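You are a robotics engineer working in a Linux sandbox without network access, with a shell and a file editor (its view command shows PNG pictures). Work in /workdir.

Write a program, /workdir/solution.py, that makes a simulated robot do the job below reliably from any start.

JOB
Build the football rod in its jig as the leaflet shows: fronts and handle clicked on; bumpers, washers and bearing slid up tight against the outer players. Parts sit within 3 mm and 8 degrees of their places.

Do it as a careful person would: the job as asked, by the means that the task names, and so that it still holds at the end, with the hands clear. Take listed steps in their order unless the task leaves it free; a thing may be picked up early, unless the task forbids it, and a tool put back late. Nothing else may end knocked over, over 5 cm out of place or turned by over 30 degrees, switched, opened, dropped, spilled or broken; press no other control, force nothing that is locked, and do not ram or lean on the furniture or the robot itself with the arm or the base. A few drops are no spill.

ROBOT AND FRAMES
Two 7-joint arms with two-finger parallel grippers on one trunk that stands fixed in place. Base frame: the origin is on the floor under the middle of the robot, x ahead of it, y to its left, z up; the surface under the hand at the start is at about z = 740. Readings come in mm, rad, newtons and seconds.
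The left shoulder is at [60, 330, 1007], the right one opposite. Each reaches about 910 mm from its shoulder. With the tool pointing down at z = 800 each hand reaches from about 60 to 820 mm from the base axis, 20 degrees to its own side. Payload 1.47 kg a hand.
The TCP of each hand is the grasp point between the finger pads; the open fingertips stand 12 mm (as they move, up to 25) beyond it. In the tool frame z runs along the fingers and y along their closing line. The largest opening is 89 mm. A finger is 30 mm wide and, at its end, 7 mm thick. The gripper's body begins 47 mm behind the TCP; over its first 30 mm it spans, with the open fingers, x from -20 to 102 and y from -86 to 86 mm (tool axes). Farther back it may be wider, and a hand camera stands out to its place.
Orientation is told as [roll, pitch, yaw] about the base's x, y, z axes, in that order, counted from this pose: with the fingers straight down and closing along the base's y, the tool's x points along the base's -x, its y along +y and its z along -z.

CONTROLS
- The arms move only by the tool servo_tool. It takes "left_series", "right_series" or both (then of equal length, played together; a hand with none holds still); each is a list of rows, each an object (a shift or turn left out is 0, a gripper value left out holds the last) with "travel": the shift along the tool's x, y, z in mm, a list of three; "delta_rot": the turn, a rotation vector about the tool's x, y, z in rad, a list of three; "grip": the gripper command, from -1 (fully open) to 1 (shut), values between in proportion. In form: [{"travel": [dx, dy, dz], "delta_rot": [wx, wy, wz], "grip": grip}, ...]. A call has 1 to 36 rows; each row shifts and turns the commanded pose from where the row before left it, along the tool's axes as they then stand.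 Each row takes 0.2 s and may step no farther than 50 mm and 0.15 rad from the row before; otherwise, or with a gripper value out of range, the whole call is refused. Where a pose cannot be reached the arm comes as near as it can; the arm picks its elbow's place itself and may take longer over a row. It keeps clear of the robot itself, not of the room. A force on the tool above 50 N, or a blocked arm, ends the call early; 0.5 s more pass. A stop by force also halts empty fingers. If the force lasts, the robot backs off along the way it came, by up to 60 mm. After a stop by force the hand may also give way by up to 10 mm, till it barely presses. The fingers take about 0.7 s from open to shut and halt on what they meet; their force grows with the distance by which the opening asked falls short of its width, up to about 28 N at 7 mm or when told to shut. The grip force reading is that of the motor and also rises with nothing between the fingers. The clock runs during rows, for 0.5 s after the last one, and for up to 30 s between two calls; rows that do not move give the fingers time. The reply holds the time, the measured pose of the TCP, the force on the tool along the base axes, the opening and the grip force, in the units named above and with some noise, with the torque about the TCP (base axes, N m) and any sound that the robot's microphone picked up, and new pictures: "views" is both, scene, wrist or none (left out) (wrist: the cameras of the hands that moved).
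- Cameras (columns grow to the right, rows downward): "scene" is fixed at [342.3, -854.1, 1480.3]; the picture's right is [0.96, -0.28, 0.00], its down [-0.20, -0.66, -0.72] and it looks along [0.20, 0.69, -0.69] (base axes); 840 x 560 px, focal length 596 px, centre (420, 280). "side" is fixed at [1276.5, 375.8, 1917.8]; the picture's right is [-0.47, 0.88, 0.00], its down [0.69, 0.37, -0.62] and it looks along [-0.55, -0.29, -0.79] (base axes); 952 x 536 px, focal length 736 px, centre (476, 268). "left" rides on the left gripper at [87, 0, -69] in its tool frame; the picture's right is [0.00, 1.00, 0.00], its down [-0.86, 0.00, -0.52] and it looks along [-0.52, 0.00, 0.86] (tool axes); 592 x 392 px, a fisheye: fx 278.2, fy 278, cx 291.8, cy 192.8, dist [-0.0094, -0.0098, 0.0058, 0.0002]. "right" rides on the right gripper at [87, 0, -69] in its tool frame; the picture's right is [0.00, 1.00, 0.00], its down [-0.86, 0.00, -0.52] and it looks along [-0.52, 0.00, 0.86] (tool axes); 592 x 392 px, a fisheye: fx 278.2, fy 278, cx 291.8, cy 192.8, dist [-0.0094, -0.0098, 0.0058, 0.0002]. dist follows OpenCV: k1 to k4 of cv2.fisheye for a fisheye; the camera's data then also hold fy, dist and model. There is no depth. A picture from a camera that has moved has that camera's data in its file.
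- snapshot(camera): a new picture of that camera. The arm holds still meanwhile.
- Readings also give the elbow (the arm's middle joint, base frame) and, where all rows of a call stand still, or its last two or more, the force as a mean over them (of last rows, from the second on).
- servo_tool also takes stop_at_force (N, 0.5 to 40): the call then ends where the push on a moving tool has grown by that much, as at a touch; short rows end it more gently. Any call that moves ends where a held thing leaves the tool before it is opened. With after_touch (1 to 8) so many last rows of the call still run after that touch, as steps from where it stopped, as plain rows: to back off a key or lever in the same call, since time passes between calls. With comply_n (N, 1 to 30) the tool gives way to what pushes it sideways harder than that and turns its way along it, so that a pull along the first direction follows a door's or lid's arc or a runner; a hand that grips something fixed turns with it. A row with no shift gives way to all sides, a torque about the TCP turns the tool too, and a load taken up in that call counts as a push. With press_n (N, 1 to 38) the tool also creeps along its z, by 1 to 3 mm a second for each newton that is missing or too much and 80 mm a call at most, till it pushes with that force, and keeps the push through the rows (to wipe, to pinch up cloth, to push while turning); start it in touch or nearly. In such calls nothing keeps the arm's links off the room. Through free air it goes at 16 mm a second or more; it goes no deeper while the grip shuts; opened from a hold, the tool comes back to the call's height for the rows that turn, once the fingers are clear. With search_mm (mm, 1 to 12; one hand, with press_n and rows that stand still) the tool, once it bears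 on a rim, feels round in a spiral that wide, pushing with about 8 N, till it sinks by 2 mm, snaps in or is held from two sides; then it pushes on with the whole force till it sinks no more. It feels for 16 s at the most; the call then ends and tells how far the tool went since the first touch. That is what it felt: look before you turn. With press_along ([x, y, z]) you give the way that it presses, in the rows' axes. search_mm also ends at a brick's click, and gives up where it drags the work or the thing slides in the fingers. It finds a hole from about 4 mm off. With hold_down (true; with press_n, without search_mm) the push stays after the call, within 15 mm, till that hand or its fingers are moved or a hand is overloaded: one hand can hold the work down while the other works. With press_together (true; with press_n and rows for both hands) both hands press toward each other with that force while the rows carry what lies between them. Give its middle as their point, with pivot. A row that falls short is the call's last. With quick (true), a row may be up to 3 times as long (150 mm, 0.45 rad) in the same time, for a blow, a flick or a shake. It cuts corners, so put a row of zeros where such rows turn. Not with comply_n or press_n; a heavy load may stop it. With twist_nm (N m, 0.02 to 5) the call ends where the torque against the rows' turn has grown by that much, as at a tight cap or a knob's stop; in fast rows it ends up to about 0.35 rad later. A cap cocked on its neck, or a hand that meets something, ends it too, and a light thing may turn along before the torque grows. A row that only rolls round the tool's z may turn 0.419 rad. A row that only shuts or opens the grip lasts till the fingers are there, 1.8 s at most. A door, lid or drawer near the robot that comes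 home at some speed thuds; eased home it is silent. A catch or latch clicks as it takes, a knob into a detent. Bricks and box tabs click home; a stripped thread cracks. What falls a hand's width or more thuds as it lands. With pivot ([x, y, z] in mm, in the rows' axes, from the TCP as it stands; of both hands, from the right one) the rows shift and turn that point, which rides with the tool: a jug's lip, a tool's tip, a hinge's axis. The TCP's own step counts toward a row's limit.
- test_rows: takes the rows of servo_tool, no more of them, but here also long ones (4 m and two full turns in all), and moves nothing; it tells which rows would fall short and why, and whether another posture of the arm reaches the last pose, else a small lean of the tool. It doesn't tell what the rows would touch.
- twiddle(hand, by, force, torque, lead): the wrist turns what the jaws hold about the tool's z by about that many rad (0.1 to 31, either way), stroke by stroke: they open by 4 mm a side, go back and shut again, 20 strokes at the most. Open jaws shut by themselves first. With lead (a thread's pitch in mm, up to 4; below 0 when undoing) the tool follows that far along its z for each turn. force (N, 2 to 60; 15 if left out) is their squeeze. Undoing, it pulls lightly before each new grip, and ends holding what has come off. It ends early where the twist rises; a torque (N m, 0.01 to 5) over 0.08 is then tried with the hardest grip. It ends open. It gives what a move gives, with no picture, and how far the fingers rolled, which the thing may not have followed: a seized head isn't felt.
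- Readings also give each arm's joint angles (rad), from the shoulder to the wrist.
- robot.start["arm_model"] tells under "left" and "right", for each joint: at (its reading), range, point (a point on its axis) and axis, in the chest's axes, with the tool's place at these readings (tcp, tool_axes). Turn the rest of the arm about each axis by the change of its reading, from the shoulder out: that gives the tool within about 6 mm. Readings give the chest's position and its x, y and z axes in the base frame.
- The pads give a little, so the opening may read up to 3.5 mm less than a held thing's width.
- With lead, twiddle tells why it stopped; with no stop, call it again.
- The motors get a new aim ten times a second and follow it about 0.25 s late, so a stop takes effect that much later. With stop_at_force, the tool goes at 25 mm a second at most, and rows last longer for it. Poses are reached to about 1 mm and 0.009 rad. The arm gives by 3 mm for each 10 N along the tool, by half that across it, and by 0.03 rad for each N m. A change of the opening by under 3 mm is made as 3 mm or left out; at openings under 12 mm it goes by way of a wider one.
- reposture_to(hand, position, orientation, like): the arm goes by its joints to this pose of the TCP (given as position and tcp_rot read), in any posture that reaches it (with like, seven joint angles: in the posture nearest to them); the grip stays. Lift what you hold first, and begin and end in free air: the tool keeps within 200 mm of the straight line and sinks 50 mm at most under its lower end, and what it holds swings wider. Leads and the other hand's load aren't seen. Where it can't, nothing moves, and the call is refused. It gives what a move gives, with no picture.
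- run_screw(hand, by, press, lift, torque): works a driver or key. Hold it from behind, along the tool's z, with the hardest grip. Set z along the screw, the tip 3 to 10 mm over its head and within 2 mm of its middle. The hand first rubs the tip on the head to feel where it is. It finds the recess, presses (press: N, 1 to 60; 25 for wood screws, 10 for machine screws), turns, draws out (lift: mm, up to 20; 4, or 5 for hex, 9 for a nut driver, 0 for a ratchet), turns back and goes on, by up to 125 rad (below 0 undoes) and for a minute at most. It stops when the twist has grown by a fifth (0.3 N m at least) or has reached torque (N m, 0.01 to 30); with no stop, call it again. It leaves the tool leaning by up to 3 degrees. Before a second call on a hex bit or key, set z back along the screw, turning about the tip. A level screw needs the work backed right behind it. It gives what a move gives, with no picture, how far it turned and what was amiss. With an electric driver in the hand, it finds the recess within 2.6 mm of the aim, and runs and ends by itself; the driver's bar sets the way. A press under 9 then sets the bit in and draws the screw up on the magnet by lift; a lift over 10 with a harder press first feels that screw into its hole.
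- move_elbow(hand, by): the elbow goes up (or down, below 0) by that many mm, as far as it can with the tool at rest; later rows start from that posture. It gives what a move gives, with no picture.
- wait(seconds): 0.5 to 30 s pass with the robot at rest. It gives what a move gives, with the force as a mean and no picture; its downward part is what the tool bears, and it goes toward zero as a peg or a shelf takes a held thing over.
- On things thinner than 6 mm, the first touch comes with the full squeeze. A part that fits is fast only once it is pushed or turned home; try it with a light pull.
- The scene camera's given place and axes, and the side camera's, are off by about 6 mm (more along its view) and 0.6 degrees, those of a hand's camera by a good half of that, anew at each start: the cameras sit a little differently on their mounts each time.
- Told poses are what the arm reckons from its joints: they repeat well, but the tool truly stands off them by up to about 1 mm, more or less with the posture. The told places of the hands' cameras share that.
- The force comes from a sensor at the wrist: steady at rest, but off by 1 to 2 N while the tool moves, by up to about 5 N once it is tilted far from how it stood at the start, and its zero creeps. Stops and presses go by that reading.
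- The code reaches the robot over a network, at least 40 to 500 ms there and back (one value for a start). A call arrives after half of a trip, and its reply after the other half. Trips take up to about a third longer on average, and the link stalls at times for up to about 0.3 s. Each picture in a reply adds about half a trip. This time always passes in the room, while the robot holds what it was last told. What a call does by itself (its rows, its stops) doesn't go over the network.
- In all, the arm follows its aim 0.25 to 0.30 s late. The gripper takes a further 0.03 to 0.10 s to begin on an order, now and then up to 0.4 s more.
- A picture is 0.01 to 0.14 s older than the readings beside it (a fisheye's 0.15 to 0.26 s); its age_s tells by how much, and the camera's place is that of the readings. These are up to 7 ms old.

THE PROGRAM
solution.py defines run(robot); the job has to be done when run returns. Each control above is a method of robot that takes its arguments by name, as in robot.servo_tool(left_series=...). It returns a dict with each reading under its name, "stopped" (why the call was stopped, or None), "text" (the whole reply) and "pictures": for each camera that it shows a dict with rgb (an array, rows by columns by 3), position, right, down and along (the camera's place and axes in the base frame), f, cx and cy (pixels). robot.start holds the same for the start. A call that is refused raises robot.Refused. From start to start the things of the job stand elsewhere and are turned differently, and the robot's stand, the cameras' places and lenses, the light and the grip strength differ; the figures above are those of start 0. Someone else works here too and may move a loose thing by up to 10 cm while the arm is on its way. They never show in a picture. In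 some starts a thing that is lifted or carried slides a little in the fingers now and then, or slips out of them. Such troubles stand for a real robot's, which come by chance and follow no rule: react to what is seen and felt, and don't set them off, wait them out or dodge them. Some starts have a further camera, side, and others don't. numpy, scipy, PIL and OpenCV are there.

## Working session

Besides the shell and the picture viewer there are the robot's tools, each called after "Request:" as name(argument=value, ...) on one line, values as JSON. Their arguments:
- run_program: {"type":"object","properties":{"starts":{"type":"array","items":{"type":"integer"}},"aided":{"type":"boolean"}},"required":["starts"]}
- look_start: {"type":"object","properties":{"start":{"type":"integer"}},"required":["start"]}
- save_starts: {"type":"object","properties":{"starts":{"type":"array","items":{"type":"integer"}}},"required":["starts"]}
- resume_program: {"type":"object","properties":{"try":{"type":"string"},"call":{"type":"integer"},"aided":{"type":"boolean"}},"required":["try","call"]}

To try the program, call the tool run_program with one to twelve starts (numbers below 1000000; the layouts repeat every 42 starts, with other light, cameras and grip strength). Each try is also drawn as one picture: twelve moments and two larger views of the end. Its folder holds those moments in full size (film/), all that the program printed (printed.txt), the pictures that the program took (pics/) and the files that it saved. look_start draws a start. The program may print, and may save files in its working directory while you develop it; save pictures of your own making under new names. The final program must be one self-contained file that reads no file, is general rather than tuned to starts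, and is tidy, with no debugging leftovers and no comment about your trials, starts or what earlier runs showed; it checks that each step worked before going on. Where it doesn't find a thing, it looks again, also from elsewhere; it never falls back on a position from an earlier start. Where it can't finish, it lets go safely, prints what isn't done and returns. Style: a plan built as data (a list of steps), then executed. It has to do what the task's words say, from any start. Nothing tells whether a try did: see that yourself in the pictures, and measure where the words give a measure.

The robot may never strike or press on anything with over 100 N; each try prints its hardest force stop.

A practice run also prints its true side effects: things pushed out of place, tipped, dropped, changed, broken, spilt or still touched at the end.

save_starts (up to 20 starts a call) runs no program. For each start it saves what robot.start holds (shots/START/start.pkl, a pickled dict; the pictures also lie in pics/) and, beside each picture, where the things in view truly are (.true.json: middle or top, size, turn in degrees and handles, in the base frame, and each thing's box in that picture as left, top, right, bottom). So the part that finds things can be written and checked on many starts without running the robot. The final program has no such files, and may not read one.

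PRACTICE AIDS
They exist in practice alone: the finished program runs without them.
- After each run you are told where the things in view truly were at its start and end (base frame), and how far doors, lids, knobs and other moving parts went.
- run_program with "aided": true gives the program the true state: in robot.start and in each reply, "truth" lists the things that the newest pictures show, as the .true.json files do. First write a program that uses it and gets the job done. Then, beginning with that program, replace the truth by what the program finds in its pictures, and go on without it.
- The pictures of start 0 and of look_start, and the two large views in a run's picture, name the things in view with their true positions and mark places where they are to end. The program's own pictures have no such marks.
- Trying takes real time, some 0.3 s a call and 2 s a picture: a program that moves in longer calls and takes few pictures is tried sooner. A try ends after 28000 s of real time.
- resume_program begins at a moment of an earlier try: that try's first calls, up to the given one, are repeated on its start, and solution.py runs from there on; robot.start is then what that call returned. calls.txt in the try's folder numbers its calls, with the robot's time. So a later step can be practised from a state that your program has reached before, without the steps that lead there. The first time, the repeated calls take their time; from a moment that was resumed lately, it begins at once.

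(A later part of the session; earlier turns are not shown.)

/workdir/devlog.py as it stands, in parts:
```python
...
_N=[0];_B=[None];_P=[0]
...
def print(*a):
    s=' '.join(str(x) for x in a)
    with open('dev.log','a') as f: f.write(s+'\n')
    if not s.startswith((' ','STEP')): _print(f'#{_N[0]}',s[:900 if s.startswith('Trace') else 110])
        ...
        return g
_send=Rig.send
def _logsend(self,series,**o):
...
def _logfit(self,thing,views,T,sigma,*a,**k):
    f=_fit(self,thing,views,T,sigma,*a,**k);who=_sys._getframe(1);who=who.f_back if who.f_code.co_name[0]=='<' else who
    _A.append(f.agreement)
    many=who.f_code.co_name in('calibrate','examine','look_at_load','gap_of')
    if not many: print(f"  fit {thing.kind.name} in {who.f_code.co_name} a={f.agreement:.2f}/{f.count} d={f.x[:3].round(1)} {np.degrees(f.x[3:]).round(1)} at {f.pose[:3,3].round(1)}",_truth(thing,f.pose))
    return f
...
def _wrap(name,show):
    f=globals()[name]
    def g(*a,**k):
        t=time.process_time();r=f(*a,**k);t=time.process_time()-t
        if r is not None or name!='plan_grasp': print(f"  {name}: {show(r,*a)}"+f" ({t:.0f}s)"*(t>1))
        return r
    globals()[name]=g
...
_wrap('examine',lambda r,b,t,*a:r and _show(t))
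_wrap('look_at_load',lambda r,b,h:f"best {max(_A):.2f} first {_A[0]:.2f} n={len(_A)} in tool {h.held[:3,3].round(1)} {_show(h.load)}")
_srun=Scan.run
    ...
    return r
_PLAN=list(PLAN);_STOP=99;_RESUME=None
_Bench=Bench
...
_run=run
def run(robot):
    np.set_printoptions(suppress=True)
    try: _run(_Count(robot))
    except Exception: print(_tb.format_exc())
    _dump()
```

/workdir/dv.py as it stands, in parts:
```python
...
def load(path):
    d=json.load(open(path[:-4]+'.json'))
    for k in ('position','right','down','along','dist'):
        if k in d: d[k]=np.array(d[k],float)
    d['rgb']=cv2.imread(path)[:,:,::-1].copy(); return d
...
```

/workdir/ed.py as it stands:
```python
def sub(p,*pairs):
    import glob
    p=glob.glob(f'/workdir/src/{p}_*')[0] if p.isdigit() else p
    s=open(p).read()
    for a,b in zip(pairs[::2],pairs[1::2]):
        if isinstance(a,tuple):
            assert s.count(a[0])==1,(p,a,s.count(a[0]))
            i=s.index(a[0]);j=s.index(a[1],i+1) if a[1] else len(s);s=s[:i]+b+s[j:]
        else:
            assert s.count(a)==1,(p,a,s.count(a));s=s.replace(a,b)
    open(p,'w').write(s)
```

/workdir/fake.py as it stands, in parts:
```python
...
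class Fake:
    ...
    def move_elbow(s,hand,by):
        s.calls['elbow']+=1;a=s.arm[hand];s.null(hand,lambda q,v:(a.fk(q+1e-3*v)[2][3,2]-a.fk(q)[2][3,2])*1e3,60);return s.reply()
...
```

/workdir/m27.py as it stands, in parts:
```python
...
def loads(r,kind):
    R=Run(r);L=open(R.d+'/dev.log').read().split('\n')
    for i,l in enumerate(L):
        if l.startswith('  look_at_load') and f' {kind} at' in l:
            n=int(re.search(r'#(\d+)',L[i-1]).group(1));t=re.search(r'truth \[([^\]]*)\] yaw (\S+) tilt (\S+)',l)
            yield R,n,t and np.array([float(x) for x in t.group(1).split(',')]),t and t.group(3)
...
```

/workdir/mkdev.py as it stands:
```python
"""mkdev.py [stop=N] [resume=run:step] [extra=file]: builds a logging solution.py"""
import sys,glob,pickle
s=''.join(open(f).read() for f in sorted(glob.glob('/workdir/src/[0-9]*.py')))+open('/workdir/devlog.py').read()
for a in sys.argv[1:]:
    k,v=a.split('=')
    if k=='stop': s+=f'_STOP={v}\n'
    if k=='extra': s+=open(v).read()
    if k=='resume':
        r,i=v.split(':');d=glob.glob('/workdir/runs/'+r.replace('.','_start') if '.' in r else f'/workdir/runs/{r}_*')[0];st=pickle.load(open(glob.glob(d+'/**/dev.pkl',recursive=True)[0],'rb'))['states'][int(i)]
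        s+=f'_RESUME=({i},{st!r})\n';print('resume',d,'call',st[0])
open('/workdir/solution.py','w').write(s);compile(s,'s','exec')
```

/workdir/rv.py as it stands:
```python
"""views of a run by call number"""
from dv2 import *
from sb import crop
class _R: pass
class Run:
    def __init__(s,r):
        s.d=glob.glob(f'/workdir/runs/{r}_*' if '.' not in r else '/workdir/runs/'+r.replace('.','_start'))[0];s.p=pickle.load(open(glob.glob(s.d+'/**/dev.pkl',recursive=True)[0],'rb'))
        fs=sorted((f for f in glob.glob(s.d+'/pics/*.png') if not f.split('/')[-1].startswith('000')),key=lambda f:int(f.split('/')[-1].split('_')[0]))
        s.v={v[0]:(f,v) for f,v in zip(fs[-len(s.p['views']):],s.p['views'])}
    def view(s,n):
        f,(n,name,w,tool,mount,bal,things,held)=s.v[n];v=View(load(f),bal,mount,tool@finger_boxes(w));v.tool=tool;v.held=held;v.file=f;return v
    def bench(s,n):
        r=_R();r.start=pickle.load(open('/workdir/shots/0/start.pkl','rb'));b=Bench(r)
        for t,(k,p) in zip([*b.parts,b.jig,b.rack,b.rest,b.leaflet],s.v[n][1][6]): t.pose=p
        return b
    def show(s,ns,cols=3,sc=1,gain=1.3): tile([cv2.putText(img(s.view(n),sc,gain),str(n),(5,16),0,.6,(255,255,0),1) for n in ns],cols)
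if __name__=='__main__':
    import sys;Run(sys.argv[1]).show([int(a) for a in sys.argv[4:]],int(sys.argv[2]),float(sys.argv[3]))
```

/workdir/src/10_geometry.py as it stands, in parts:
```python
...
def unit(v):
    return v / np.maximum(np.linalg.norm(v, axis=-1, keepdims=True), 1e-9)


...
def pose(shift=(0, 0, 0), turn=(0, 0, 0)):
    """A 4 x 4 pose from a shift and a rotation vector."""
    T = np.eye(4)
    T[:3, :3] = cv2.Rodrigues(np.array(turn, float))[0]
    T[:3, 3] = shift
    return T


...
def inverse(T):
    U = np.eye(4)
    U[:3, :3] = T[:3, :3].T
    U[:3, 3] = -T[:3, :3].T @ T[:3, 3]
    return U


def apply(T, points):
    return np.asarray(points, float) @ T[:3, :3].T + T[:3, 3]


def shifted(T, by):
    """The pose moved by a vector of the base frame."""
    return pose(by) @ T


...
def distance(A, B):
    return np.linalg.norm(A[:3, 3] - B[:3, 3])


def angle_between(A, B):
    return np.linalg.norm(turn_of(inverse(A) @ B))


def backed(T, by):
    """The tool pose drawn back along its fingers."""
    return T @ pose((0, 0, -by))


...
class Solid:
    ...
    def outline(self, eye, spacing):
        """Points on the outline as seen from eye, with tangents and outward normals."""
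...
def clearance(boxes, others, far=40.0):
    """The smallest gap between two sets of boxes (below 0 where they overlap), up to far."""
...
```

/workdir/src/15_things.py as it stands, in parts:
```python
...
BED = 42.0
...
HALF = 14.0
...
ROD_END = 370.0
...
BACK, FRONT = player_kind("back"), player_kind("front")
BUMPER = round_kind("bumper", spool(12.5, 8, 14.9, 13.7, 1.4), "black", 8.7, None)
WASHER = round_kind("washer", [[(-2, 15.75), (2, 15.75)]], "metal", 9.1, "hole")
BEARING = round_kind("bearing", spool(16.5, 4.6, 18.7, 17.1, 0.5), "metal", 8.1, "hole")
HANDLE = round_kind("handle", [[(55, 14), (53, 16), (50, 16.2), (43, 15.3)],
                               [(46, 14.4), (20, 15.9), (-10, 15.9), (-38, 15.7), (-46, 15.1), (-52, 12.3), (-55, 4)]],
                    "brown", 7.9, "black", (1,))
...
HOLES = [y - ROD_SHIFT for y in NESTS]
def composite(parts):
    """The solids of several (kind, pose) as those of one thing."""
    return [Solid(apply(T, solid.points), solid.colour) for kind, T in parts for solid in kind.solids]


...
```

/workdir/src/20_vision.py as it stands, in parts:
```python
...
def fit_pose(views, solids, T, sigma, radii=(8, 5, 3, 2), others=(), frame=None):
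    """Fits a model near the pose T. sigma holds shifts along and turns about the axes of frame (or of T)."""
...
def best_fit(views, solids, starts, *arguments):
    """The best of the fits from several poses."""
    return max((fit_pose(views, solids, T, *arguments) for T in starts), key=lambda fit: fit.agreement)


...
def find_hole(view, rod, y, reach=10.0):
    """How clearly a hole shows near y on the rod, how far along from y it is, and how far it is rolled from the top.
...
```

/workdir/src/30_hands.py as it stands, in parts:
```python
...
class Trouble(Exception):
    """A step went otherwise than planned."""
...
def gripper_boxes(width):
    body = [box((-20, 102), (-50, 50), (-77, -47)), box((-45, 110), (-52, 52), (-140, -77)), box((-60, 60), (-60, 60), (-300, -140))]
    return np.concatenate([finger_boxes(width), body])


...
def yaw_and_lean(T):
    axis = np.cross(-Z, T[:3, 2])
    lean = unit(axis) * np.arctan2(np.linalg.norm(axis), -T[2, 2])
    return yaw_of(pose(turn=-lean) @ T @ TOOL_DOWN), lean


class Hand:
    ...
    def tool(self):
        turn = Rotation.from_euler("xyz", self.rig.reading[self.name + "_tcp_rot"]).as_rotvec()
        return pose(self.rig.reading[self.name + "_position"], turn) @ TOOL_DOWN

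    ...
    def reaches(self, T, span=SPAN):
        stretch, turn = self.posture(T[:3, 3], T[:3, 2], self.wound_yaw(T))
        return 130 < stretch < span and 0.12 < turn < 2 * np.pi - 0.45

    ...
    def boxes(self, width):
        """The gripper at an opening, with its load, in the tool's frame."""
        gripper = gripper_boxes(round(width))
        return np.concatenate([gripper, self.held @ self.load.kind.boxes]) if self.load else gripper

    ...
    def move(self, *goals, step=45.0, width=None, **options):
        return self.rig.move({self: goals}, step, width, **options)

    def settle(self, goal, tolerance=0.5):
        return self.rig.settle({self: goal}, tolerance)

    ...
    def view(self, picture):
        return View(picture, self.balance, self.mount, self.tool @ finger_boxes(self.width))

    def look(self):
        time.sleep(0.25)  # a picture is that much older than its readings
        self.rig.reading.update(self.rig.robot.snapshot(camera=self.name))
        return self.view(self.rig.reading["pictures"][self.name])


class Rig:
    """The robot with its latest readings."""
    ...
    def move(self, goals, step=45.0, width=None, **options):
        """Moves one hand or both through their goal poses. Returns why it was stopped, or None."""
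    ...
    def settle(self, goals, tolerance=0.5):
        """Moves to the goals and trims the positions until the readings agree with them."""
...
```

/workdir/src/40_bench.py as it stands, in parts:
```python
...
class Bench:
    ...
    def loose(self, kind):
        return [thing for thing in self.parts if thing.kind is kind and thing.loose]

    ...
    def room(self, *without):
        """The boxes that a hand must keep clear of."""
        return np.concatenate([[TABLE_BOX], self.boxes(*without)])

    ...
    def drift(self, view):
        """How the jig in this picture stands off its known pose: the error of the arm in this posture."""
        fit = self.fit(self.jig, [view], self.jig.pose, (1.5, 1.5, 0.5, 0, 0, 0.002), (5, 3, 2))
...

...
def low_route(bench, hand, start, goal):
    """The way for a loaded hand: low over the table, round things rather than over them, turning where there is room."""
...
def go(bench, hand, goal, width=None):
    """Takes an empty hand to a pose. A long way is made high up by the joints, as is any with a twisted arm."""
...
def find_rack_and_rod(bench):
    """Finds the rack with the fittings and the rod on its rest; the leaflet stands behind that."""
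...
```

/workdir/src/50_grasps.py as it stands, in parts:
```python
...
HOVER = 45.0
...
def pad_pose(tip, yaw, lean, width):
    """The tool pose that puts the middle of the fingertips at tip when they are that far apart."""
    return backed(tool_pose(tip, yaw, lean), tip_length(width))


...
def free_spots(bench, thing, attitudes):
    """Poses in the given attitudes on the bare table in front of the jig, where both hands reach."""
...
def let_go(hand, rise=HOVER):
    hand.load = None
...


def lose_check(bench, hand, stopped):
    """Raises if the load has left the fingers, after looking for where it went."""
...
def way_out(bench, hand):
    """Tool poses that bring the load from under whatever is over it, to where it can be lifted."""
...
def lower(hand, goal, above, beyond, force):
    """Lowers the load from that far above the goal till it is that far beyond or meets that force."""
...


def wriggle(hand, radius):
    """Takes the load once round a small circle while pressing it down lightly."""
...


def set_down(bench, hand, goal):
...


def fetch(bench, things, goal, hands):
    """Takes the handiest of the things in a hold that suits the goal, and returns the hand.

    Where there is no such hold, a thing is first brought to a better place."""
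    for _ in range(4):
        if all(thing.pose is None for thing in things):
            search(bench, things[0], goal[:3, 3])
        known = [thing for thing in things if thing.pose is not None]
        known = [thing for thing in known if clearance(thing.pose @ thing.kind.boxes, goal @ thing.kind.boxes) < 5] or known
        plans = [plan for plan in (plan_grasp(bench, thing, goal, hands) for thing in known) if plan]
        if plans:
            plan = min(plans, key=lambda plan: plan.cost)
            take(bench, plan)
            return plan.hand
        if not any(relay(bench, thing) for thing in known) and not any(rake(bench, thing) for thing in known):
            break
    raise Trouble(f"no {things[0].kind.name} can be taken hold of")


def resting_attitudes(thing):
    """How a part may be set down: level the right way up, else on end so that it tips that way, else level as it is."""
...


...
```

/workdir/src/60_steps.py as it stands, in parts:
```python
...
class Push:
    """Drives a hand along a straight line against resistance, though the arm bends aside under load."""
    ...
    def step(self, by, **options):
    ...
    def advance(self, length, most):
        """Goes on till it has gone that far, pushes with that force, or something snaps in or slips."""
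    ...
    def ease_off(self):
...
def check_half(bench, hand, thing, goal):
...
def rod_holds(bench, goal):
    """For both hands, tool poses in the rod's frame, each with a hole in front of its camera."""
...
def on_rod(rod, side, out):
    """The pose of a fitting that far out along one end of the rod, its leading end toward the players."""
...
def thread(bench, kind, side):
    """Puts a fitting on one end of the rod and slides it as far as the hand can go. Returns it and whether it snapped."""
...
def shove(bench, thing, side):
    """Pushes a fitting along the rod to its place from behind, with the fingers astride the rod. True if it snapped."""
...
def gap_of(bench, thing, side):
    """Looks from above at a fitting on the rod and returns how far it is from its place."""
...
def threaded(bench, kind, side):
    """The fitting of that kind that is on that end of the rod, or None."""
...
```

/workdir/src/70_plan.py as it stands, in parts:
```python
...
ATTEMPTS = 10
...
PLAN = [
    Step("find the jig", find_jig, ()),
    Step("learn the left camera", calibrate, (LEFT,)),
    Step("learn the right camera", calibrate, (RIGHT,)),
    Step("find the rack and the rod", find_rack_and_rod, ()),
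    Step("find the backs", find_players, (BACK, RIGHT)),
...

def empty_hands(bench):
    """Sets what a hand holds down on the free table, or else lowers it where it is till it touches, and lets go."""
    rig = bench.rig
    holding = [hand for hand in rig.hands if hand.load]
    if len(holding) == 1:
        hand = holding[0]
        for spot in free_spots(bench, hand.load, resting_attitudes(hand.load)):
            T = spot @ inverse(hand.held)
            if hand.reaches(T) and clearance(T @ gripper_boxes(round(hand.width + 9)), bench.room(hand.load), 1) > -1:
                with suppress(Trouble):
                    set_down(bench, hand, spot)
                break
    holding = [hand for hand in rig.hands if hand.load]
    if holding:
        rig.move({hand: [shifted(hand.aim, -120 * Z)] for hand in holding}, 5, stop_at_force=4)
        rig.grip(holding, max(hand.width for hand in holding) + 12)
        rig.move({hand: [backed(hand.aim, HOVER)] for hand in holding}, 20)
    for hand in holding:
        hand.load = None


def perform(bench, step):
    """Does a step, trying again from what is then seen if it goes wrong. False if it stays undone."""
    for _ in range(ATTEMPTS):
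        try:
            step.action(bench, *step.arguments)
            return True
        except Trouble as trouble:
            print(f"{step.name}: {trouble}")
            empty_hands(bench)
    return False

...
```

```bash
cd /workdir && cat > m28.py <<'EOF'
from m27 import *
import sys
def squeezed(kind,w):
    return composite([(kind,np.diag([w/30,1,1,1.]))]) if kind is BUMPER else kind.solids
out=[]
for kn,kind in (('back',BACK),('front',FRONT),('bumper',BUMPER),('washer',WASHER),('bearing',BEARING),('handle',HANDLE)):
  for r in ('016.3','016.4','016.5','016.7','015.3','015.4','015.5','013.1','012.0'):
    try: items=list(loads(r,kn))
    except Exception as e: continue
    for R,n,tr,tilt in items:
        if tr is None: continue
        v=R.view(n);w=R.v[n][1][2];b=R.bench(n);E=v.tool@v.held;th=min((t for t in b.loose(kind) if t.pose is not None),key=lambda t:distance(t.pose,E));pads=backed(v.tool,-18)
        sol=squeezed(kind,w);c=(0,0,7 if kind in (BACK,FRONT) else 0)
        def F(sig,sl,rad): return best_fit([v],sol,[pads@pose((x,0,z),t*Y)@inverse(pads)@E for x,z,t in sl],sig,rad,b.boxes(th),pads)
        fs=[F((1.5,.3,.25,.003,.008,.01),[(0,0,0)],(8,5,3,2)),F((2.5,.3,2.5,.003,.008,.01),product((-4,0,4),(-4,0,4),[0]),(8,5,3,2)),F((4,.3,4,.01,.12,.02),product((-7,0,7),(-6,0,6),(-.3,0,.3)),(12,8,5,3,2))]
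        s=f'{kn[:4]} {r} {n} t{tilt}'
        for f in fs:
            ax=f.pose[:3,0 if kind in (BACK,FRONT) else 1];e=apply(f.pose,c)-tr
            s+=f' |{f.agreement:.2f} {e.round(0).astype(int).tolist()} {np.degrees(ax[2]):.0f}'.replace(', ',',')
        print(s,flush=True)
EOF
time python m28.py > tmp/m28.txt; wc -l tmp/m28.txt; cat tmp/m28.txt | cut -c1-110
```

```text
63 tmp/m28.txt
back 016.3 48 t0 |0.89 [0,0,-1] -0 |0.93 [1,0,0] 0 |0.92 [1,0,0] 0
back 016.3 67 t1 |0.48 [2,1,3] -0 |0.79 [0,0,0] 0 |0.79 [0,0,0] 0
back 016.3 82 t0 |0.82 [1,0,0] 0 |0.84 [1,0,0] 0 |0.83 [1,0,0] 1
back 016.4 40 t0 |0.82 [3,0,-1] 0 |0.81 [3,0,0] 0 |0.79 [3,0,-1] 0
back 016.4 55 t0 |0.85 [2,-1,0] 0 |0.85 [2,-1,0] 0 |0.82 [3,-1,0] 1
back 016.4 69 t0 |0.73 [3,0,-1] 0 |0.74 [3,0,-1] 0 |0.75 [3,0,0] 1
back 016.5 37 t0 |0.72 [2,1,0] -0 |0.75 [2,1,0] -0 |0.73 [2,1,0] 0
back 016.5 53 t0 |0.60 [2,1,-1] -0 |0.70 [2,1,0] -0 |0.68 [3,1,0] 0
back 016.5 69 t0 |0.77 [3,1,-1] -0 |0.75 [3,1,0] -0 |0.75 [3,1,0] -0
back 016.7 36 t0 |0.70 [1,1,0] 0 |0.79 [3,1,2] 0 |0.78 [3,1,2] 1
back 016.7 54 t0 |0.73 [0,-1,0] -0 |0.77 [0,-1,1] -0 |0.76 [1,-1,1] -0
back 016.7 87 t0 |0.68 [1,-1,-1] 0 |0.73 [2,-1,0] 0 |0.72 [1,-1,0] 0
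fron 016.3 115 t0 |0.79 [0,0,0] 0 |0.82 [0,0,0] 0 |0.82 [0,0,0] 1
fron 016.3 146 t0 |0.77 [1,0,0] -0 |0.77 [1,0,0] 0 |0.77 [1,0,0] 0
fron 016.3 176 t0 |0.91 [0,1,0] 0 |0.92 [0,1,0] 0 |0.92 [0,1,0] 0
fron 016.4 176 t0 |0.73 [2,0,-1] 0 |0.76 [1,0,-1] -0 |0.75 [1,0,-1] 0
fron 016.4 211 t0 |0.82 [0,-1,0] 0 |0.83 [0,-1,1] 0 |0.83 [0,-1,1] 0
fron 016.5 109 t0 |0.73 [-1,-1,0] 0 |0.73 [0,-1,0] 0 |0.74 [0,-1,1] 0
fron 016.5 142 t2 |0.58 [0,0,3] -0 |0.78 [0,0,0] 1 |0.81 [0,0,1] 2
fron 016.5 171 t0 |0.80 [1,-1,0] 0 |0.79 [1,-1,0] 0 |0.78 [1,-1,0] 0
fron 016.7 143 t0 |0.74 [-1,-1,0] 0 |0.75 [-1,-1,0] 0 |0.75 [-1,-1,0] 0
fron 016.7 172 t1 |0.76 [0,0,0] 0 |0.78 [0,0,1] 1 |0.77 [1,0,1] 1
fron 016.7 213 t1 |0.75 [1,0,2] -0 |0.77 [0,-1,2] -0 |0.77 [0,-1,2] -0
fron 016.7 220 t1 |0.73 [1,0,2] -0 |0.74 [0,0,2] -1 |0.75 [0,0,1] -1
bump 016.3 202 t90 |0.87 [0,0,1] 0 |0.88 [0,0,0] 0 |0.89 [0,0,0] -2
bump 016.3 248 t90 |0.85 [0,0,0] -0 |0.91 [0,0,-1] -0 |0.90 [0,-1,-1] 1
bump 016.5 198 t90 |0.93 [0,-1,-1] 0 |0.92 [0,-1,-1] 0 |0.93 [0,0,-1] 1
bump 016.5 261 t90 |0.69 [0,1,0] 0 |0.87 [0,0,-1] 0 |0.87 [0,0,-1] -2
bump 016.5 267 t94 |0.82 [0,-1,-3] -0 |0.88 [1,-1,-2] -0 |0.91 [1,-1,-2] -1
bump 016.5 275 t94 |0.77 [1,-1,-2] 0 |0.84 [1,2,0] 0 |0.88 [1,1,0] -5
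bump 016.5 281 t94 |0.77 [1,-1,-3] 0 |0.86 [1,2,-1] 0 |0.88 [1,1,-1] -8
bump 016.7 259 t90 |0.93 [0,0,0] -0 |0.93 [0,1,0] -0 |0.93 [0,0,0] -1
bump 016.7 267 t87 |0.96 [0,1,-1] -0 |0.96 [0,1,-1] -0 |0.94 [0,1,0] -2
bump 016.7 305 t90 |0.55 [-1,0,1] -0 |0.86 [-1,-2,0] -0 |0.86 [-1,-2,0] 1
bump 016.7 313 t104 |0.69 [-1,2,2] 0 |0.75 [-1,3,2] 0 |0.84 [-1,-2,-1] -16
bump 016.7 318 t104 |0.68 [-1,2,2] 0 |0.74 [-1,2,2] 0 |0.81 [-2,0,0] -13
bump 016.7 326 t104 |0.66 [-1,1,2] 0 |0.73 [-1,3,2] 0 |0.84 [-1,0,0] -13
wash 016.3 315 t90 |0.32 [1,-1,1] -0 |0.38 [1,5,-4] -0 |0.51 [1,1,2] -12
wash 016.3 346 t89 |0.68 [0,2,1] 0 |0.95 [0,-2,-3] 0 |0.94 [0,0,-1] -2
wash 016.5 330 t90 |0.93 [0,0,0] -1 |0.95 [0,0,0] -0 |0.95 [0,1,-1] 0
wash 016.5 356 t90 |0.00 [0,2,-18] -0 |0.21 [0,2,-22] -0 |0.70 [0,-7,-6] 7
wash 016.5 364 t82 |0.77 [0,-7,-6] 0 |0.82 [0,-4,-4] 0 |0.86 [1,1,0] -9
wash 016.5 372 t67 |0.43 [1,-4,-6] 0 |0.46 [1,-3,-6] 0 |0.90 [1,-2,-2] -22
wash 016.5 379 t89 |0.95 [1,-1,-2] -0 |0.95 [1,0,-2] -0 |0.95 [1,-1,-3] -0
wash 016.7 356 t90 |0.92 [-1,1,0] -0 |0.92 [-1,1,0] -0 |0.93 [-1,1,1] -2
wash 016.7 362 t90 |0.91 [-1,1,0] -0 |0.92 [-1,2,-1] -0 |0.89 [-1,5,-4] 4
wash 016.7 388 t90 |0.68 [0,0,0] 0 |0.89 [-1,-2,-2] 0 |0.87 [-1,-1,-1] -1
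bear 016.3 377 t90 |0.80 [0,0,0] 0 |0.72 [0,-1,0] -0 |0.90 [0,-1,0] 2
bear 016.3 382 t90 |0.79 [0,0,0] 0 |0.79 [0,-1,-1] 0 |0.92 [0,0,-1] 2
bear 016.5 412 t90 |0.70 [1,0,0] 0 |0.74 [1,-1,-2] -0 |0.90 [1,0,-1] 2
bear 016.5 418 t88 |0.86 [1,0,-1] -0 |0.86 [1,0,-1] -0 |0.86 [1,0,-1] -0
bear 016.7 418 t90 |0.70 [0,0,0] 0 |0.75 [0,-1,-1] 0 |0.91 [-1,-1,0] 2
bear 016.7 426 t88 |0.88 [-1,-1,0] 0 |0.92 [-1,-1,0] 0 |0.92 [-1,-1,0] 0
hand 016.3 428 t90 |0.54 [0,-1,0] 0 |0.76 [0,0,0] -0 |0.79 [0,-1,-1] -1
hand 016.3 436 t92 |0.79 [0,-1,-1] 0 |0.79 [0,-1,-1] 0 |0.80 [0,-1,-1] 0
hand 016.3 444 t91 |0.78 [0,-1,-1] -0 |0.80 [0,-1,0] -0 |0.80 [0,-1,0] -1
hand 016.3 450 t91 |0.81 [0,0,0] 0 |0.83 [0,0,0] 0 |0.82 [0,0,-1] -0
hand 016.5 471 t90 |0.60 [1,1,0] -0 |0.69 [1,0,0] -0 |0.72 [1,0,-1] -2
hand 016.5 479 t92 |0.77 [0,0,-1] -0 |0.77 [0,0,0] 0 |0.78 [0,0,0] 0
hand 016.5 486 t91 |0.76 [1,1,-1] -0 |0.77 [1,1,-1] 0 |0.78 [1,1,-1] -0
hand 016.5 494 t92 |0.76 [1,1,-1] 0 |0.76 [1,1,0] 0 |0.77 [1,1,-1] -0
hand 016.7 537 t90 |0.71 [-1,0,0] -0 |0.74 [-1,-1,0] -1 |0.78 [-1,-1,0] -1
hand 016.7 554 t90 |0.72 [-1,-1,0] -0 |0.71 [-1,-1,0] -1 |0.76 [-1,-1,-1] -2
real	2m42.036s
user	4m26.044s
sys	0m9.253s
```

```bash
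cd /workdir && cat > tmp/e.py <<'EOF'
from ed import sub
sub('20',
 '''def best_fit(views, solids, starts, *arguments):
    """The best of the fits from several poses."""
    return max((fit_pose(views, solids, T, *arguments) for T in starts), key=lambda fit: fit.agreement)''',
 '''def best_fit(views, solids, starts, *arguments):
    """The best of the fits from one pose or several."""
    return max((fit_pose(views, solids, T, *arguments) for T in np.reshape(starts, (-1, 4, 4))), key=lambda fit: fit.agreement)''')
sub('30',
 '''    def grip(self, width):
        self.rig.grip([self], width)''',
 '''    def raise_elbow(self):
        with suppress(self.rig.robot.Refused):
            self.rig.reading.update(self.rig.robot.move_elbow(hand=self.name, by=150))

    def grip(self, width):
        self.rig.grip([self], width)''',
 'self.snapped = False','self.snaps = 0',
 'self.snapped |= any(','self.snaps += any(')
sub('40',
 '''    def fit(self, thing, views, T, sigma, radii=(8, 5, 3, 2), frame=None):
        return fit_pose(views, thing.kind.solids, T, sigma, radii, self.boxes(thing), frame)''',
 '''    def fit(self, thing, views, starts, sigma, radii=(8, 5, 3, 2), frame=None):
        return best_fit(views, thing.solids, starts, sigma, radii, self.boxes(thing), frame)''',
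 '''        self.kind, self.pose, self.loose = kind, None, True''',
 '''        self.kind, self.solids, self.pose, self.loose = kind, kind.solids, None, True''',
 ('    start = max((bench.fit(jig, views[2:3]','    start = shifted(start'),
 '''    starts = [jig.pose @ pose((x, y, 0)) for x, y in product((-7, 0, 7), repeat=2)]
    start = bench.fit(jig, views[2:3], starts, (6, 6, 3, 0, 0, 0.02), (14, 8, 5, 3)).pose
''')
sub('40','self.kind, self.solids, self.pose, self.loose = kind, kind.solids, None, True','self.kind, self.pose, self.loose = kind, None, True','best_fit(views, thing.solids,','best_fit(views, thing.kind.solids,')
sub('50',
 ('def carry(bench','def lower('),
 '''def carry(bench, hand, goal):
    """Carries the load, low over the things, till it is at the goal pose."""
    for _ in range(3):
        path = way_out(bench, hand)
        path += low_route(bench, hand, path[-1] if path else hand.aim, goal @ inverse(hand.held))
        stopped = hand.move(*path, step=18)
        lose_check(bench, hand, stopped)
        if stopped in (None, "out of reach") and distance(hand.tool, path[-1]) < 8:
            return
        if stopped not in (None, "out of reach"):
            break
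        hand.raise_elbow()
    raise Trouble(f"the {hand.load.kind.name} could not be carried on ({stopped})")


def look_at_load(bench, hand):
    """Takes a picture and finds in it how the load sits in the fingers, where it may have slid or turned."""
    view, thing, tool = hand.look(), hand.load, hand.tool
    pads, others = backed(tool, -18), bench.boxes(thing)
    squeeze = hand.width / (2 * BUMPER.radius) if thing.kind is BUMPER else 1
    solids, in_pads = composite([(thing.kind, np.diag([squeeze, 1, 1, 1]))]), inverse(pads) @ tool @ hand.held

    def moved(xs, zs, turns, sigma):
        starts = [pads @ pose((x, 0, z), turn * Y) @ in_pads for x, z, turn in product(xs, zs, turns)]
        return best_fit([view], solids, starts, sigma, (12, 8, 5, 3, 2)[len(turns) == 1:], others, pads)

    best = moved([0], [0], [0], (1.5, 0.3, 0.25, 0.003, 0.008, 0.01))
    slid = moved((-4, 0, 4), (-4, 0, 4), [0], (2.5, 0.3, 2.5, 0.003, 0.008, 0.01))
    turned = moved((-7, 0, 7), (-6, 0, 6), (-0.3, 0, 0.3), (4, 0.3, 4, 0.01, 0.12, 0.02))
    if max(slid.agreement, turned.agreement) < 0.72:
        far = moved((-16, -8, 0, 8, 16), (-24, -18, -12, 0, 10), (-0.7, 0, 0.7), (4, 0.3, 4, 0.01, 0.2, 0.02))
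        turned = max(turned, far, key=lambda fit: fit.agreement)
    for fit, margin in ((slid, 0.08), (turned, 0.05 if angle_between(turned.pose, best.pose) > 0.07 else 0.25)):
        if fit.agreement > max(best.agreement + margin, 0.55):
            best = fit
    lose_check(bench, hand, "left the tool" if best.agreement < 0.4 and hand.grip_force < 1.5 else None)
    if best.agreement < 0.25:
        raise Trouble(f"it is not clear how the {thing.kind.name} is held")
    thing.pose, hand.held = best.pose, inverse(tool) @ best.pose
    return view


''')
sub('60',
 '''        self.stopped = None

    @property
    def gone''','''        self.snaps, self.stopped = hand.rig.snaps, None

    @property
    def snapped(self):
        return self.hand.rig.snaps > self.snaps

    @property
    def gone''',
 'by, self.hand.rig.snapped = 3.0, False','by = 3.0',
 'or self.hand.rig.snapped or','or self.snapped or',
 ('def lay_half(','def check_half'),
 '''def lay_half(bench, kind, goal, above, seated):
    """Lays a half on the goal from that far above it; it is to go down to within seated. Returns the hand and the half."""
    hand = fetch(bench, bench.loose(kind), goal, bench.rig.hands)
    thing = hand.load
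    for _ in range(2):
        carry(bench, hand, shifted(goal, 17 * Z))
        seen = bench.drift(look_at_load(bench, hand)) @ goal
        lose_check(bench, hand, lower(hand, seen, above, 3, 10))
        for radius in (1.2, 2.2, 3.2):
            if thing.pose[2, 3] - seen[2, 3] > seated:
                lose_check(bench, hand, wriggle(hand, radius))
        if thing.pose[2, 3] - seen[2, 3] <= seated:
            let_go(hand, 35)
            return hand, thing
    raise Trouble(f"the {kind.name} does not go down into its place")


''',
 ('def seat_back(','# ---------------------------------------------------------------- the rod'),
 '''def seat_back(bench, nest):
    goal = bench.jig.pose @ pose((0, nest, BED))
    hand, back = lay_half(bench, BACK, goal, 12, 3.5)
    check_half(bench, hand, back, goal)
    back.loose = False


def press_chest(hand, goal, along):
    """Presses with shut fingers on the front at the goal, that far toward its head."""
    yaw, lean = yaw_and_lean(hand.tool)
    tops = [pad_pose(apply(goal, (along, 0, HALF + 1)), yaw, share * lean, 0) for share in (0, 0.5, 1)]
    top = next((T for T in tops if hand.reaches(T)), tops[-1])
    hand.move(shifted(top, 20 * Z), width=0)
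    hand.settle(shifted(top, 7 * Z), 0.8)
    push = Push(hand, -Z)
    push.step(11, stop_at_force=4)
    push.advance(14, 45)
    push.ease_off()
    hand.move(shifted(hand.aim, 35 * Z), width=50)


def click_front(bench, nest):
    goal, snaps = bench.jig.pose @ pose((0, nest, BED + HALF)), bench.rig.snaps
    hand, front = lay_half(bench, FRONT, goal, 8, 2.4)
    for along in (10, 20, 0):
        if bench.rig.snaps == snaps:
            check_half(bench, hand, front, goal)
            press_chest(hand, goal, along)
    if bench.rig.snaps == snaps:
        raise Trouble("the front did not click")
    front.pose, front.loose = goal, False


''',
 ('def sight_rod(','def move_rod'),
 '''def fit_rod(bench, view, T, y, sigma):
    """Fits the rod about its point y. It starts from several places, since a reflection can pass for the outline."""
    starts = [T @ pose(across * X) for across in np.array([0, -1.2, 1.2]) * sigma[0]]
    return bench.fit(bench.rod, [view], starts, sigma, (10, 6, 3, 2)[sigma[0] < 2:], T @ pose(y * Y))


def sight_rod(bench, hand, T, sigma):
    """Looks at the rod, expected at T, before a hand. Returns the view, the middle of its hole and that hole's roll."""
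    view, y = hand.look(), HOLES[1 if hand.side > 0 else 2]
    lean = pose(turn=np.arctan2(*(inverse(T) @ backed(hand.tool, 1) - inverse(T) @ hand.tool)[[0, 2], 3]) * Y)
    fit = fit_rod(bench, view, T @ lean, y, sigma)
    seen = fit.pose @ inverse(lean)
    score, shift, roll = find_hole(view, seen, y)
    if score < (0.38 if fit.agreement > 0.35 else 0.5):
        raise Trouble("a hole of the rod is not where it should be")
    return view, apply(seen, (0, y + shift, 0)), roll


def take_rod(bench, goal):
    rig, rod = bench.rig, bench.rod
    holds = rod_holds(bench, goal)
    for hand, hold in holds.items():
        go(bench, hand, backed(rod.pose @ hold, 40), 36)
    left, right = (sight_rod(bench, hand, rod.pose, (3, 0, 0.5, 0.002, 0, 0.01))[1] for hand in rig.hands)
    along = unit(left - right)
    across = unit(np.cross(along, Z))
    rod.pose = pose((left + right) / 2 - along * np.mean(HOLES[1:]))
    rod.pose[:3, :3] = np.c_[across, along, np.cross(across, along)]
    rig.settle({hand: backed(rod.pose @ hold, 24) for hand, hold in holds.items()}, 0.8)
    rig.move({hand: [backed(hand.aim, -24)] for hand in holds}, 8, stop_at_force=5)
    if all(distance(hand.tool, rod.pose @ hold) < 3.5 for hand, hold in holds.items()):
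        rig.grip(rig.hands, 0)
        if all(11 < hand.width < 19 for hand in rig.hands):
            for hand in rig.hands:
                hand.load, hand.held = rod, inverse(hand.tool) @ rod.pose
            return
        rig.grip(rig.hands, 36)
    rig.move({hand: [backed(hand.aim, HOVER)] for hand in holds})
    raise Trouble("the fingers did not get round the rod")


''',
 'hand.tool @ hand.held, (0, 0.3, 1.5, 0, 0.005, 0.005))','hand.tool @ hand.held, (0.3, 0, 1.5, 0.005, 0, 0.005))',
 'sight_rod(bench, hand, goal, (0, 1, 2, 0, 0.005, 0.005))','sight_rod(bench, hand, goal, (1, 0, 2, 0.005, 0, 0.005))',
 'fit = bench.fit(rod, [view], rod.pose, (2, 2, 0.5, 0, 0, 0.003), (10, 6, 3, 2), on_rod(rod.pose, side, ROD_END))',
 'fit = fit_rod(bench, view, rod.pose, side * ROD_END, (2, 2, 0.5, 0, 0, 0.003))',
 'PROBES = [(0, 0), (0, 0), (0, 1.8), (0, -1.8), (1.8, 0), (-1.8, 0), (0, 3.4), (0, -3.4)]',
 'PROBES = [(0, 0), (0, -1.8), (0, 1.8), (1.8, 0), (-1.8, 0), (0, 0), (0, -3.4), (0, 3.4)]',
 'if not push.hand.rig.snapped and','if not push.snapped and',
 '''    snapped = bench.rig.snapped
    push.ease_off()
    thing.pose = on_rod(rod.pose, side, out - push.gone)
    let_go(hand)
    return thing, snapped''','''    push.ease_off()
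    thing.pose, thing.loose = on_rod(rod.pose, side, out - push.gone), False
    let_go(hand)
    return thing''',
 ' Returns it and whether it snapped.',' Returns it.',
 ''' with the fingers astride the rod. True if it snapped.''',' with the fingers astride the rod.',
 '''    snapped = bench.rig.snapped
    push.ease_off()
    thing.pose = on_rod(rod.pose, side, min(''','''    push.ease_off()
    thing.pose = on_rod(rod.pose, side, min(''',
 '''step=20)
    return snapped
''','''step=20)
''',
 ('        fit = max((bench.fit(thing, [view], on_rod(seen','        if fit.agreement > 0.6'),
 '''        fit = bench.fit(thing, [view], [on_rod(seen, side, start) for start in starts], (1, 2, 0.5, 0.02, 0, 0.02), (6, 3, 2))
''',
 '''or thread(bench, kind, side)[0]
    thing.loose = False
''','''or thread(bench, kind, side)
''',
 ('def click_handle',None),
 '''def click_handle(bench):
    snaps = bench.rig.snaps
    handle = threaded(bench, HANDLE, -1) or thread(bench, HANDLE, -1)
    for _ in range(3):
        if bench.rig.snaps == snaps:
            gap_of(bench, handle, -1)
            shove(bench, handle, -1)
    if bench.rig.snaps == snaps:
        raise Trouble("the handle did not click")
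''')
EOF
python tmp/e.py && grep -n "snapped" src/*.py
```

```text
src/60_steps.py:14:    def snapped(self):
src/60_steps.py:37:            if left < 0.5 or self.force > most or self.snapped or "left the tool" in (self.stopped or ""):
src/60_steps.py:257:    if not push.snapped and push.gone > length - 6:
```

```bash
cd /workdir && cat > tmp/e.py <<'EOF'
from ed import sub
sub('60',
 ('    lean = pose(turn=np.arctan2(*(inverse(T)','    fit = fit_rod(bench, view, T @ lean'),
 '''    up = -hand.tool[:3, 2] @ T[:3, :3]
    lean = pose(turn=np.arctan2(up[0], up[2]) * Y)
''',
 '''    left, right = (sight_rod(bench, hand, rod.pose, (3, 0, 0.5, 0.002, 0, 0.01))[1] for hand in rig.hands)
''','''    try:
        left, right = (sight_rod(bench, hand, rod.pose, (3, 0, 0.5, 0.002, 0, 0.01))[1] for hand in rig.hands)
    except Trouble:
        find_rack_and_rod(bench)
        raise
''')
sub('70',
 ('def empty_hands','def run('),
 '''def empty_hands(bench):
    """Sets what a hand holds down on the free table, or else lowers it where it is till it touches, and lets go."""
    rig = bench.rig
    for hand in rig.hands:
        if hand.width < 10:
            hand.load = None
        if hand.load not in (None, bench.rod):
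            with suppress(Trouble):
                put_aside(bench, hand)
    holding = [hand for hand in rig.hands if hand.load]
    if holding:
        rig.move({hand: [shifted(hand.aim, -120 * Z)] for hand in holding}, 5, stop_at_force=4)
        for hand in holding:
            hand.load = None
        rig.grip(holding, max(hand.width for hand in holding) + 12)
        rig.move({hand: [backed(hand.aim, HOVER)] for hand in holding}, 20)


def perform(bench, step):
    """Does a step, trying again from what is then seen if it goes wrong. False if it stays undone."""
    for _ in range(ATTEMPTS):
        try:
            step.action(bench, *step.arguments)
            return True
        except Exception as trouble:
            print(f"{step.name}: {trouble}")
            empty_hands(bench)
    return False


''')
sub('50','def fetch(bench','''def put_aside(bench, hand):
    """Sets the load down on the free table, if there is a spot that suits its hold."""
    for spot in free_spots(bench, hand.load, resting_attitudes(hand.load)):
        T = spot @ inverse(hand.held)
        if hand.reaches(T) and clearance(T @ gripper_boxes(round(hand.width + 9)), bench.room(hand.load), 1) > -1:
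            return set_down(bench, hand, spot)


def fetch(bench''')
sub('/workdir/devlog.py',
 "_PLAN=list(PLAN)","""_empty=empty_hands
def empty_hands(b):
    e=_sys.exc_info()[1]
    if not isinstance(e,Trouble): print(_tb.format_exc()[-800:])
    _empty(b)
_PLAN=list(PLAN)""",
 """_wrap('look_at_load',lambda r,b,h:f"best {max(_A):.2f} first {_A[0]:.2f} n={len(_A)} in tool""",
 """_bf=best_fit
def best_fit(*a):
    f=_bf(*a)
    if _sys._getframe(1).f_code.co_name=='moved': _A.append(f.agreement)
    return f
_wrap('look_at_load',lambda r,b,h:f"{np.round(_A,2)} in tool""",
 "many=who.f_code.co_name in('calibrate','examine','look_at_load','gap_of')","many=who.f_code.co_name in('calibrate','examine','gap_of')",
 "_send=Rig.send","""for _k in ('swing','raise_elbow'):
    def _w(f,k):
        def g(h,*a):
            n=h.rig.reading['time_s'];f(h,*a);print(f"    #{_N[0]} {k} {h.name} {'REFUSED ' if n==h.rig.reading['time_s'] else ''}p={h.tool[:3,3].round()} j={np.round(h.rig.reading[h.name+'_joint angles'],1).tolist()}")
        return g
    setattr(Hand,_k,_w(getattr(Hand,_k),_k))
_send=Rig.send""")
EOF
python tmp/e.py && python mkdev.py && python fake.py 4 && grep -h -e "^[a-z]" runs/01[2-6]*/dev.log | sort | uniq -c | sort -rn | head -20
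```

```text
4 bacr:0.5!j7=0.11 {'servo': 117, 'elbow': 0, 'rep': 16}
      9 click the middle front on: the left hand did not arrive (out of reach)
      4 lay the rod over the pins: the rod is not in both hands
      3 lay the rod over the pins: a hole of the rod is not where it should be
      1 slide the right bumper on: the bumper slipped out of the fingers
      1 slide the left bumper on: the bumper slipped out of the fingers
      1 lay the right back in its nest: the back slipped out of the fingers
      1 lay the left back in its nest: the back slipped out of the fingers
      1 click the right front on: the front is not where it was
      1 click the right front on: the front could not be carried on (out of reach)
      1 click the middle front on: the front did not click
      1 click the left front on: the front slipped out of the fingers
      1 click the handle on: the handle slipped out of the fingers
```

Request:
run_program(starts=[4,12,2,6], aided=true)

```text
start 4: the program ran to its end; ended at 813 s after 482 calls; force stops 0; side effects: none; picture: runs/019_start4/film.png
truly, at the start (base frame, mm): player back middle [380.0, -258.0, 747.0], turned -99.0 degrees; player back middle [367.0, -478.0, 747.0], turned 101.0 degrees; player back middle [576.0, -336.0, 747.0], turned 75.0 degrees; football rod middle [788.0, -100.0, 772.0], turned 178.0 degrees; rod washer middle [693.0, 73.0, 764.0], turned -175.0 degrees; rod bumper middle [697.0, 23.0, 763.0], turned -175.0 degrees; rod bumper middle [703.0, -41.0, 763.0], turned -175.0 degrees; rod washer middle [707.0, -91.0, 764.0], turned -175.0 degrees; rod bearing middle [712.0, -146.0, 767.0], turned -175.0 degrees; player front middle [509.0, 195.0, 747.0], turned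 -64.0 degrees; player front middle [697.0, 215.0, 747.0], turned 152.0 degrees; player front middle [633.0, 340.0, 747.0], turned -108.0 degrees; rod handle middle [721.0, -261.0, 764.0], turned -175.0 degrees; fittings rack middle [708.0, -116.0, 749.0], turned -85.0 degrees
truly, at the end (base frame, mm): player back middle [582.0, -65.0, 789.0], turned -90.0 degrees; player back middle [582.0, 120.0, 789.0], turned -90.0 degrees; player back middle [582.0, -250.0, 789.0], turned -90.0 degrees; football rod middle [596.0, -175.0, 796.0], turned 180.0 degrees; rod washer middle [595.0, 164.0, 795.0], turned 179.0 degrees; rod bumper middle [595.0, 149.0, 795.0], turned 179.0 degrees; rod bumper middle [596.0, -280.0, 795.0], turned -180.0 degrees; rod washer middle [596.0, -294.0, 795.0], turned 180.0 degrees; rod bearing middle [596.0, -313.0, 795.0], turned 179.0 degrees; player front middle [582.0, -250.0, 803.0], turned -90.0 degrees; player front middle [582.0, 120.0, 803.0], turned -89.0 degrees; player front middle [582.0, -65.0, 803.0], turned -89.0 degrees; rod handle middle [596.0, -540.0, 795.0], turned 179.0 degrees
#482 The football rod is built.

start 12: the program ran to its end; ended at 772 s after 385 calls; force stops 0; side effects: none; picture: runs/019_start12/film.png
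truly, at the start (base frame, mm): player back middle [625.0, -381.0, 747.0], turned -58.0 degrees; player back middle [623.0, -215.0, 747.0], turned 101.0 degrees; player back middle [466.0, -107.0, 747.0], turned -110.0 degrees; football rod middle [778.0, 46.0, 772.0], turned -179.0 degrees; rod washer middle [682.0, 302.0, 764.0], turned -177.0 degrees; rod bumper middle [685.0, 252.0, 763.0], turned -177.0 degrees; rod bumper middle [688.0, 187.0, 763.0], turned -177.0 degrees; rod washer middle [690.0, 137.0, 764.0], turned -177.0 degrees; rod bearing middle [693.0, 82.0, 767.0], turned -177.0 degrees; player front middle [479.0, 437.0, 747.0], turned -171.0 degrees; player front middle [820.0, 518.0, 747.0], turned 172.0 degrees; player front middle [619.0, 560.0, 747.0], turned -124.0 degrees; rod handle middle [698.0, -33.0, 764.0], turned -177.0 degrees; fittings rack middle [690.0, 112.0, 749.0], turned -87.0 degrees
truly, at the end (base frame, mm): player back middle [582.0, 135.0, 789.0], turned -90.0 degrees; player back middle [582.0, -50.0, 789.0], turned -90.0 degrees; player back middle [582.0, 320.0, 789.0], turned -90.0 degrees; football rod middle [596.0, 24.0, 796.0], turned 0.0 degrees; rod washer middle [404.0, 64.0, 756.0], turned 90.0 degrees; rod bumper middle [596.0, 349.0, 795.0], turned 0.0 degrees; rod bumper middle [596.0, -81.0, 795.0], turned -180.0 degrees; rod washer middle [596.0, 364.0, 795.0], turned 1.0 degrees; rod bearing middle [694.0, 82.0, 767.0], turned -177.0 degrees; player front middle [582.0, -50.0, 803.0], turned -90.0 degrees; player front middle [582.0, 320.0, 803.0], turned -90.0 degrees; player front middle [582.0, 135.0, 803.0], turned -90.0 degrees; rod handle middle [699.0, -33.0, 764.0], turned -178.0 degrees
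#382 slide the right washer on: the washer is not where it was
#382 slide the right washer on: no washer can be taken hold of
#382 slide the right washer on: no washer can be taken hold of
#382 slide the right washer on: no washer can be taken hold of
#382 slide the right washer on: no washer can be taken hold of
#382 slide the right washer on: no washer can be taken hold of
#382 slide the right washer on: no washer can be taken hold of
#382 slide the right washer on: no washer can be taken hold of
#382 slide the right washer on: no washer can be taken hold of
#382 slide the right washer on: no washer can be taken hold of
#385 Not done: slide the right washer on; slide the bearing on; click the handle on; see that the right side is sti

start 2: the program ran to its end; ended at 1001 s after 544 calls; force stops 0; side effects: none; picture: runs/019_start2/film.png
truly, at the start (base frame, mm): player back middle [630.0, -250.0, 747.0], turned -142.0 degrees; player back middle [315.0, -155.0, 747.0], turned -111.0 degrees; player back middle [479.0, -384.0, 747.0], turned 122.0 degrees; football rod middle [730.0, 62.0, 772.0], turned -179.0 degrees; rod washer middle [657.0, 299.0, 764.0], turned 178.0 degrees; rod bumper middle [655.0, 249.0, 763.0], turned 178.0 degrees; rod bumper middle [653.0, 184.0, 763.0], turned 178.0 degrees; rod washer middle [651.0, 134.0, 764.0], turned 178.0 degrees; rod bearing middle [650.0, 79.0, 767.0], turned 178.0 degrees; player front middle [367.0, 239.0, 747.0], turned -75.0 degrees; player front middle [660.0, 475.0, 747.0], turned -2.0 degrees; player front middle [457.0, 451.0, 747.0], turned 122.0 degrees; rod handle middle [645.0, -36.0, 764.0], turned 178.0 degrees; fittings rack middle [649.0, 109.0, 749.0],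 turned -92.0 degrees; rod rest middle [729.0, 62.0, 756.0], turned -89.0 degrees
truly, at the end (base frame, mm): player back middle [532.0, -100.0, 789.0], turned -90.0 degrees; player back middle [532.0, 271.0, 789.0], turned -90.0 degrees; player back middle [532.0, 86.0, 789.0], turned -90.0 degrees; football rod middle [546.0, -24.0, 796.0], turned 0.0 degrees; rod washer middle [546.0, 316.0, 795.0], turned 0.0 degrees; rod bumper middle [546.0, 301.0, 795.0], turned 180.0 degrees; rod bumper middle [546.0, -130.0, 795.0], turned 0.0 degrees; rod washer middle [546.0, -144.0, 795.0], turned 178.0 degrees; rod bearing middle [546.0, -163.0, 795.0], turned 3.0 degrees; player front middle [532.0, -100.0, 803.0], turned -91.0 degrees; player front middle [532.0, 271.0, 803.0], turned -91.0 degrees; player front middle [532.0, 86.0, 803.0], turned -90.0 degrees; rod handle middle [546.0, -389.0, 795.0], turned 178.0 degrees
#84 lay the right back in its nest: the back is not where it was
#182 click the middle front on: the front slipped out of the fingers
#311 slide the right bumper on: the bumper is not on the rod
#324 slide the right bumper on: the bumper slipped out of the fingers
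#336 slide the right bumper on: the bumper slipped out of the fingers
#539 see that the left side is still tight: the fingers did not get astride the rod
#544 The football rod is built.

start 6: the program ran to its end; ended at 3429 s after 1703 calls; force stops 1, the hardest at 50 N; side effects: none; picture: runs/019_start6/film.png
truly, at the start (base frame, mm): player back middle [557.0, -214.0, 747.0], turned -78.0 degrees; player back middle [467.0, -299.0, 747.0], turned -99.0 degrees; player back middle [541.0, -422.0, 747.0], turned 98.0 degrees; football rod middle [788.0, 36.0, 772.0], turned 179.0 degrees; rod washer middle [681.0, 156.0, 764.0], turned -180.0 degrees; rod bumper middle [682.0, 106.0, 763.0], turned -179.0 degrees; rod bumper middle [682.0, 41.0, 763.0], turned -180.0 degrees; rod washer middle [683.0, -9.0, 764.0], turned -179.0 degrees; rod bearing middle [683.0, -64.0, 767.0], turned -179.0 degrees; player front middle [705.0, 262.0, 747.0], turned -12.0 degrees; player front middle [491.0, 411.0, 747.0], turned 105.0 degrees; player front middle [712.0, 438.0, 747.0], turned 14.0 degrees; rod handle middle [684.0, -179.0, 764.0], turned -179.0 degrees; fittings rack middle [682.0, -34.0, 749.0], turned -89.0 degrees
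truly, at the end (base frame, mm): player back middle [582.0, -149.0, 789.0], turned -90.0 degrees; player back middle [582.0, 221.0, 789.0], turned -90.0 degrees; player back middle [582.0, 36.0, 789.0], turned -90.0 degrees; football rod middle [596.0, -74.0, 796.0], turned 180.0 degrees; rod washer middle [681.0, 156.0, 764.0], turned -180.0 degrees; rod bumper middle [596.0, 252.0, 795.0], turned 180.0 degrees; rod bumper middle [596.0, -450.0, 800.0], turned -55.0 degrees; rod washer middle [683.0, -9.0, 764.0], turned -179.0 degrees; rod bearing middle [684.0, -64.0, 767.0], turned -179.0 degrees; player front middle [582.0, -149.0, 803.0], turned -90.0 degrees; player front middle [582.0, 221.0, 803.0], turned -90.0 degrees; player front middle [582.0, 35.0, 803.0], turned -89.0 degrees; rod handle middle [684.0, -179.0, 764.0], turned -179.0 degrees
truly, parts that move: air scrubber filter door turns from 0 (shut) to 110 (open) degrees: 0 at the start, 0 to 0 on the way, 0 at the end
#92 lay the right back in its nest: the fingers met something beside the back
#102 lay the right back in its nest: the fingers met something beside the back
#111 lay the right back in its nest: the fingers met something beside the back
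#295 slide the right bumper on: the fingers met something beside the bumper
#308 slide the right bumper on: the fingers met something beside the bumper
#498 slide the right bumper on: a bumper is nowhere to be seen
#680 slide the right bumper on: a bumper is nowhere to be seen
#846 slide the right bumper on: a bumper is nowhere to be seen
#1009 slide the right bumper on: a bumper is nowhere to be seen
#1176 slide the right bumper on: a bumper is nowhere to be seen
#1356 slide the right bumper on: a bumper is nowhere to be seen
#1532 slide the right bumper on: a bumper is nowhere to be seen
#1700 slide the right bumper on: a bumper is nowhere to be seen
#1703 Not done: slide the right bumper on; slide the left washer on; slide the right washer on; slide the bearing on
```

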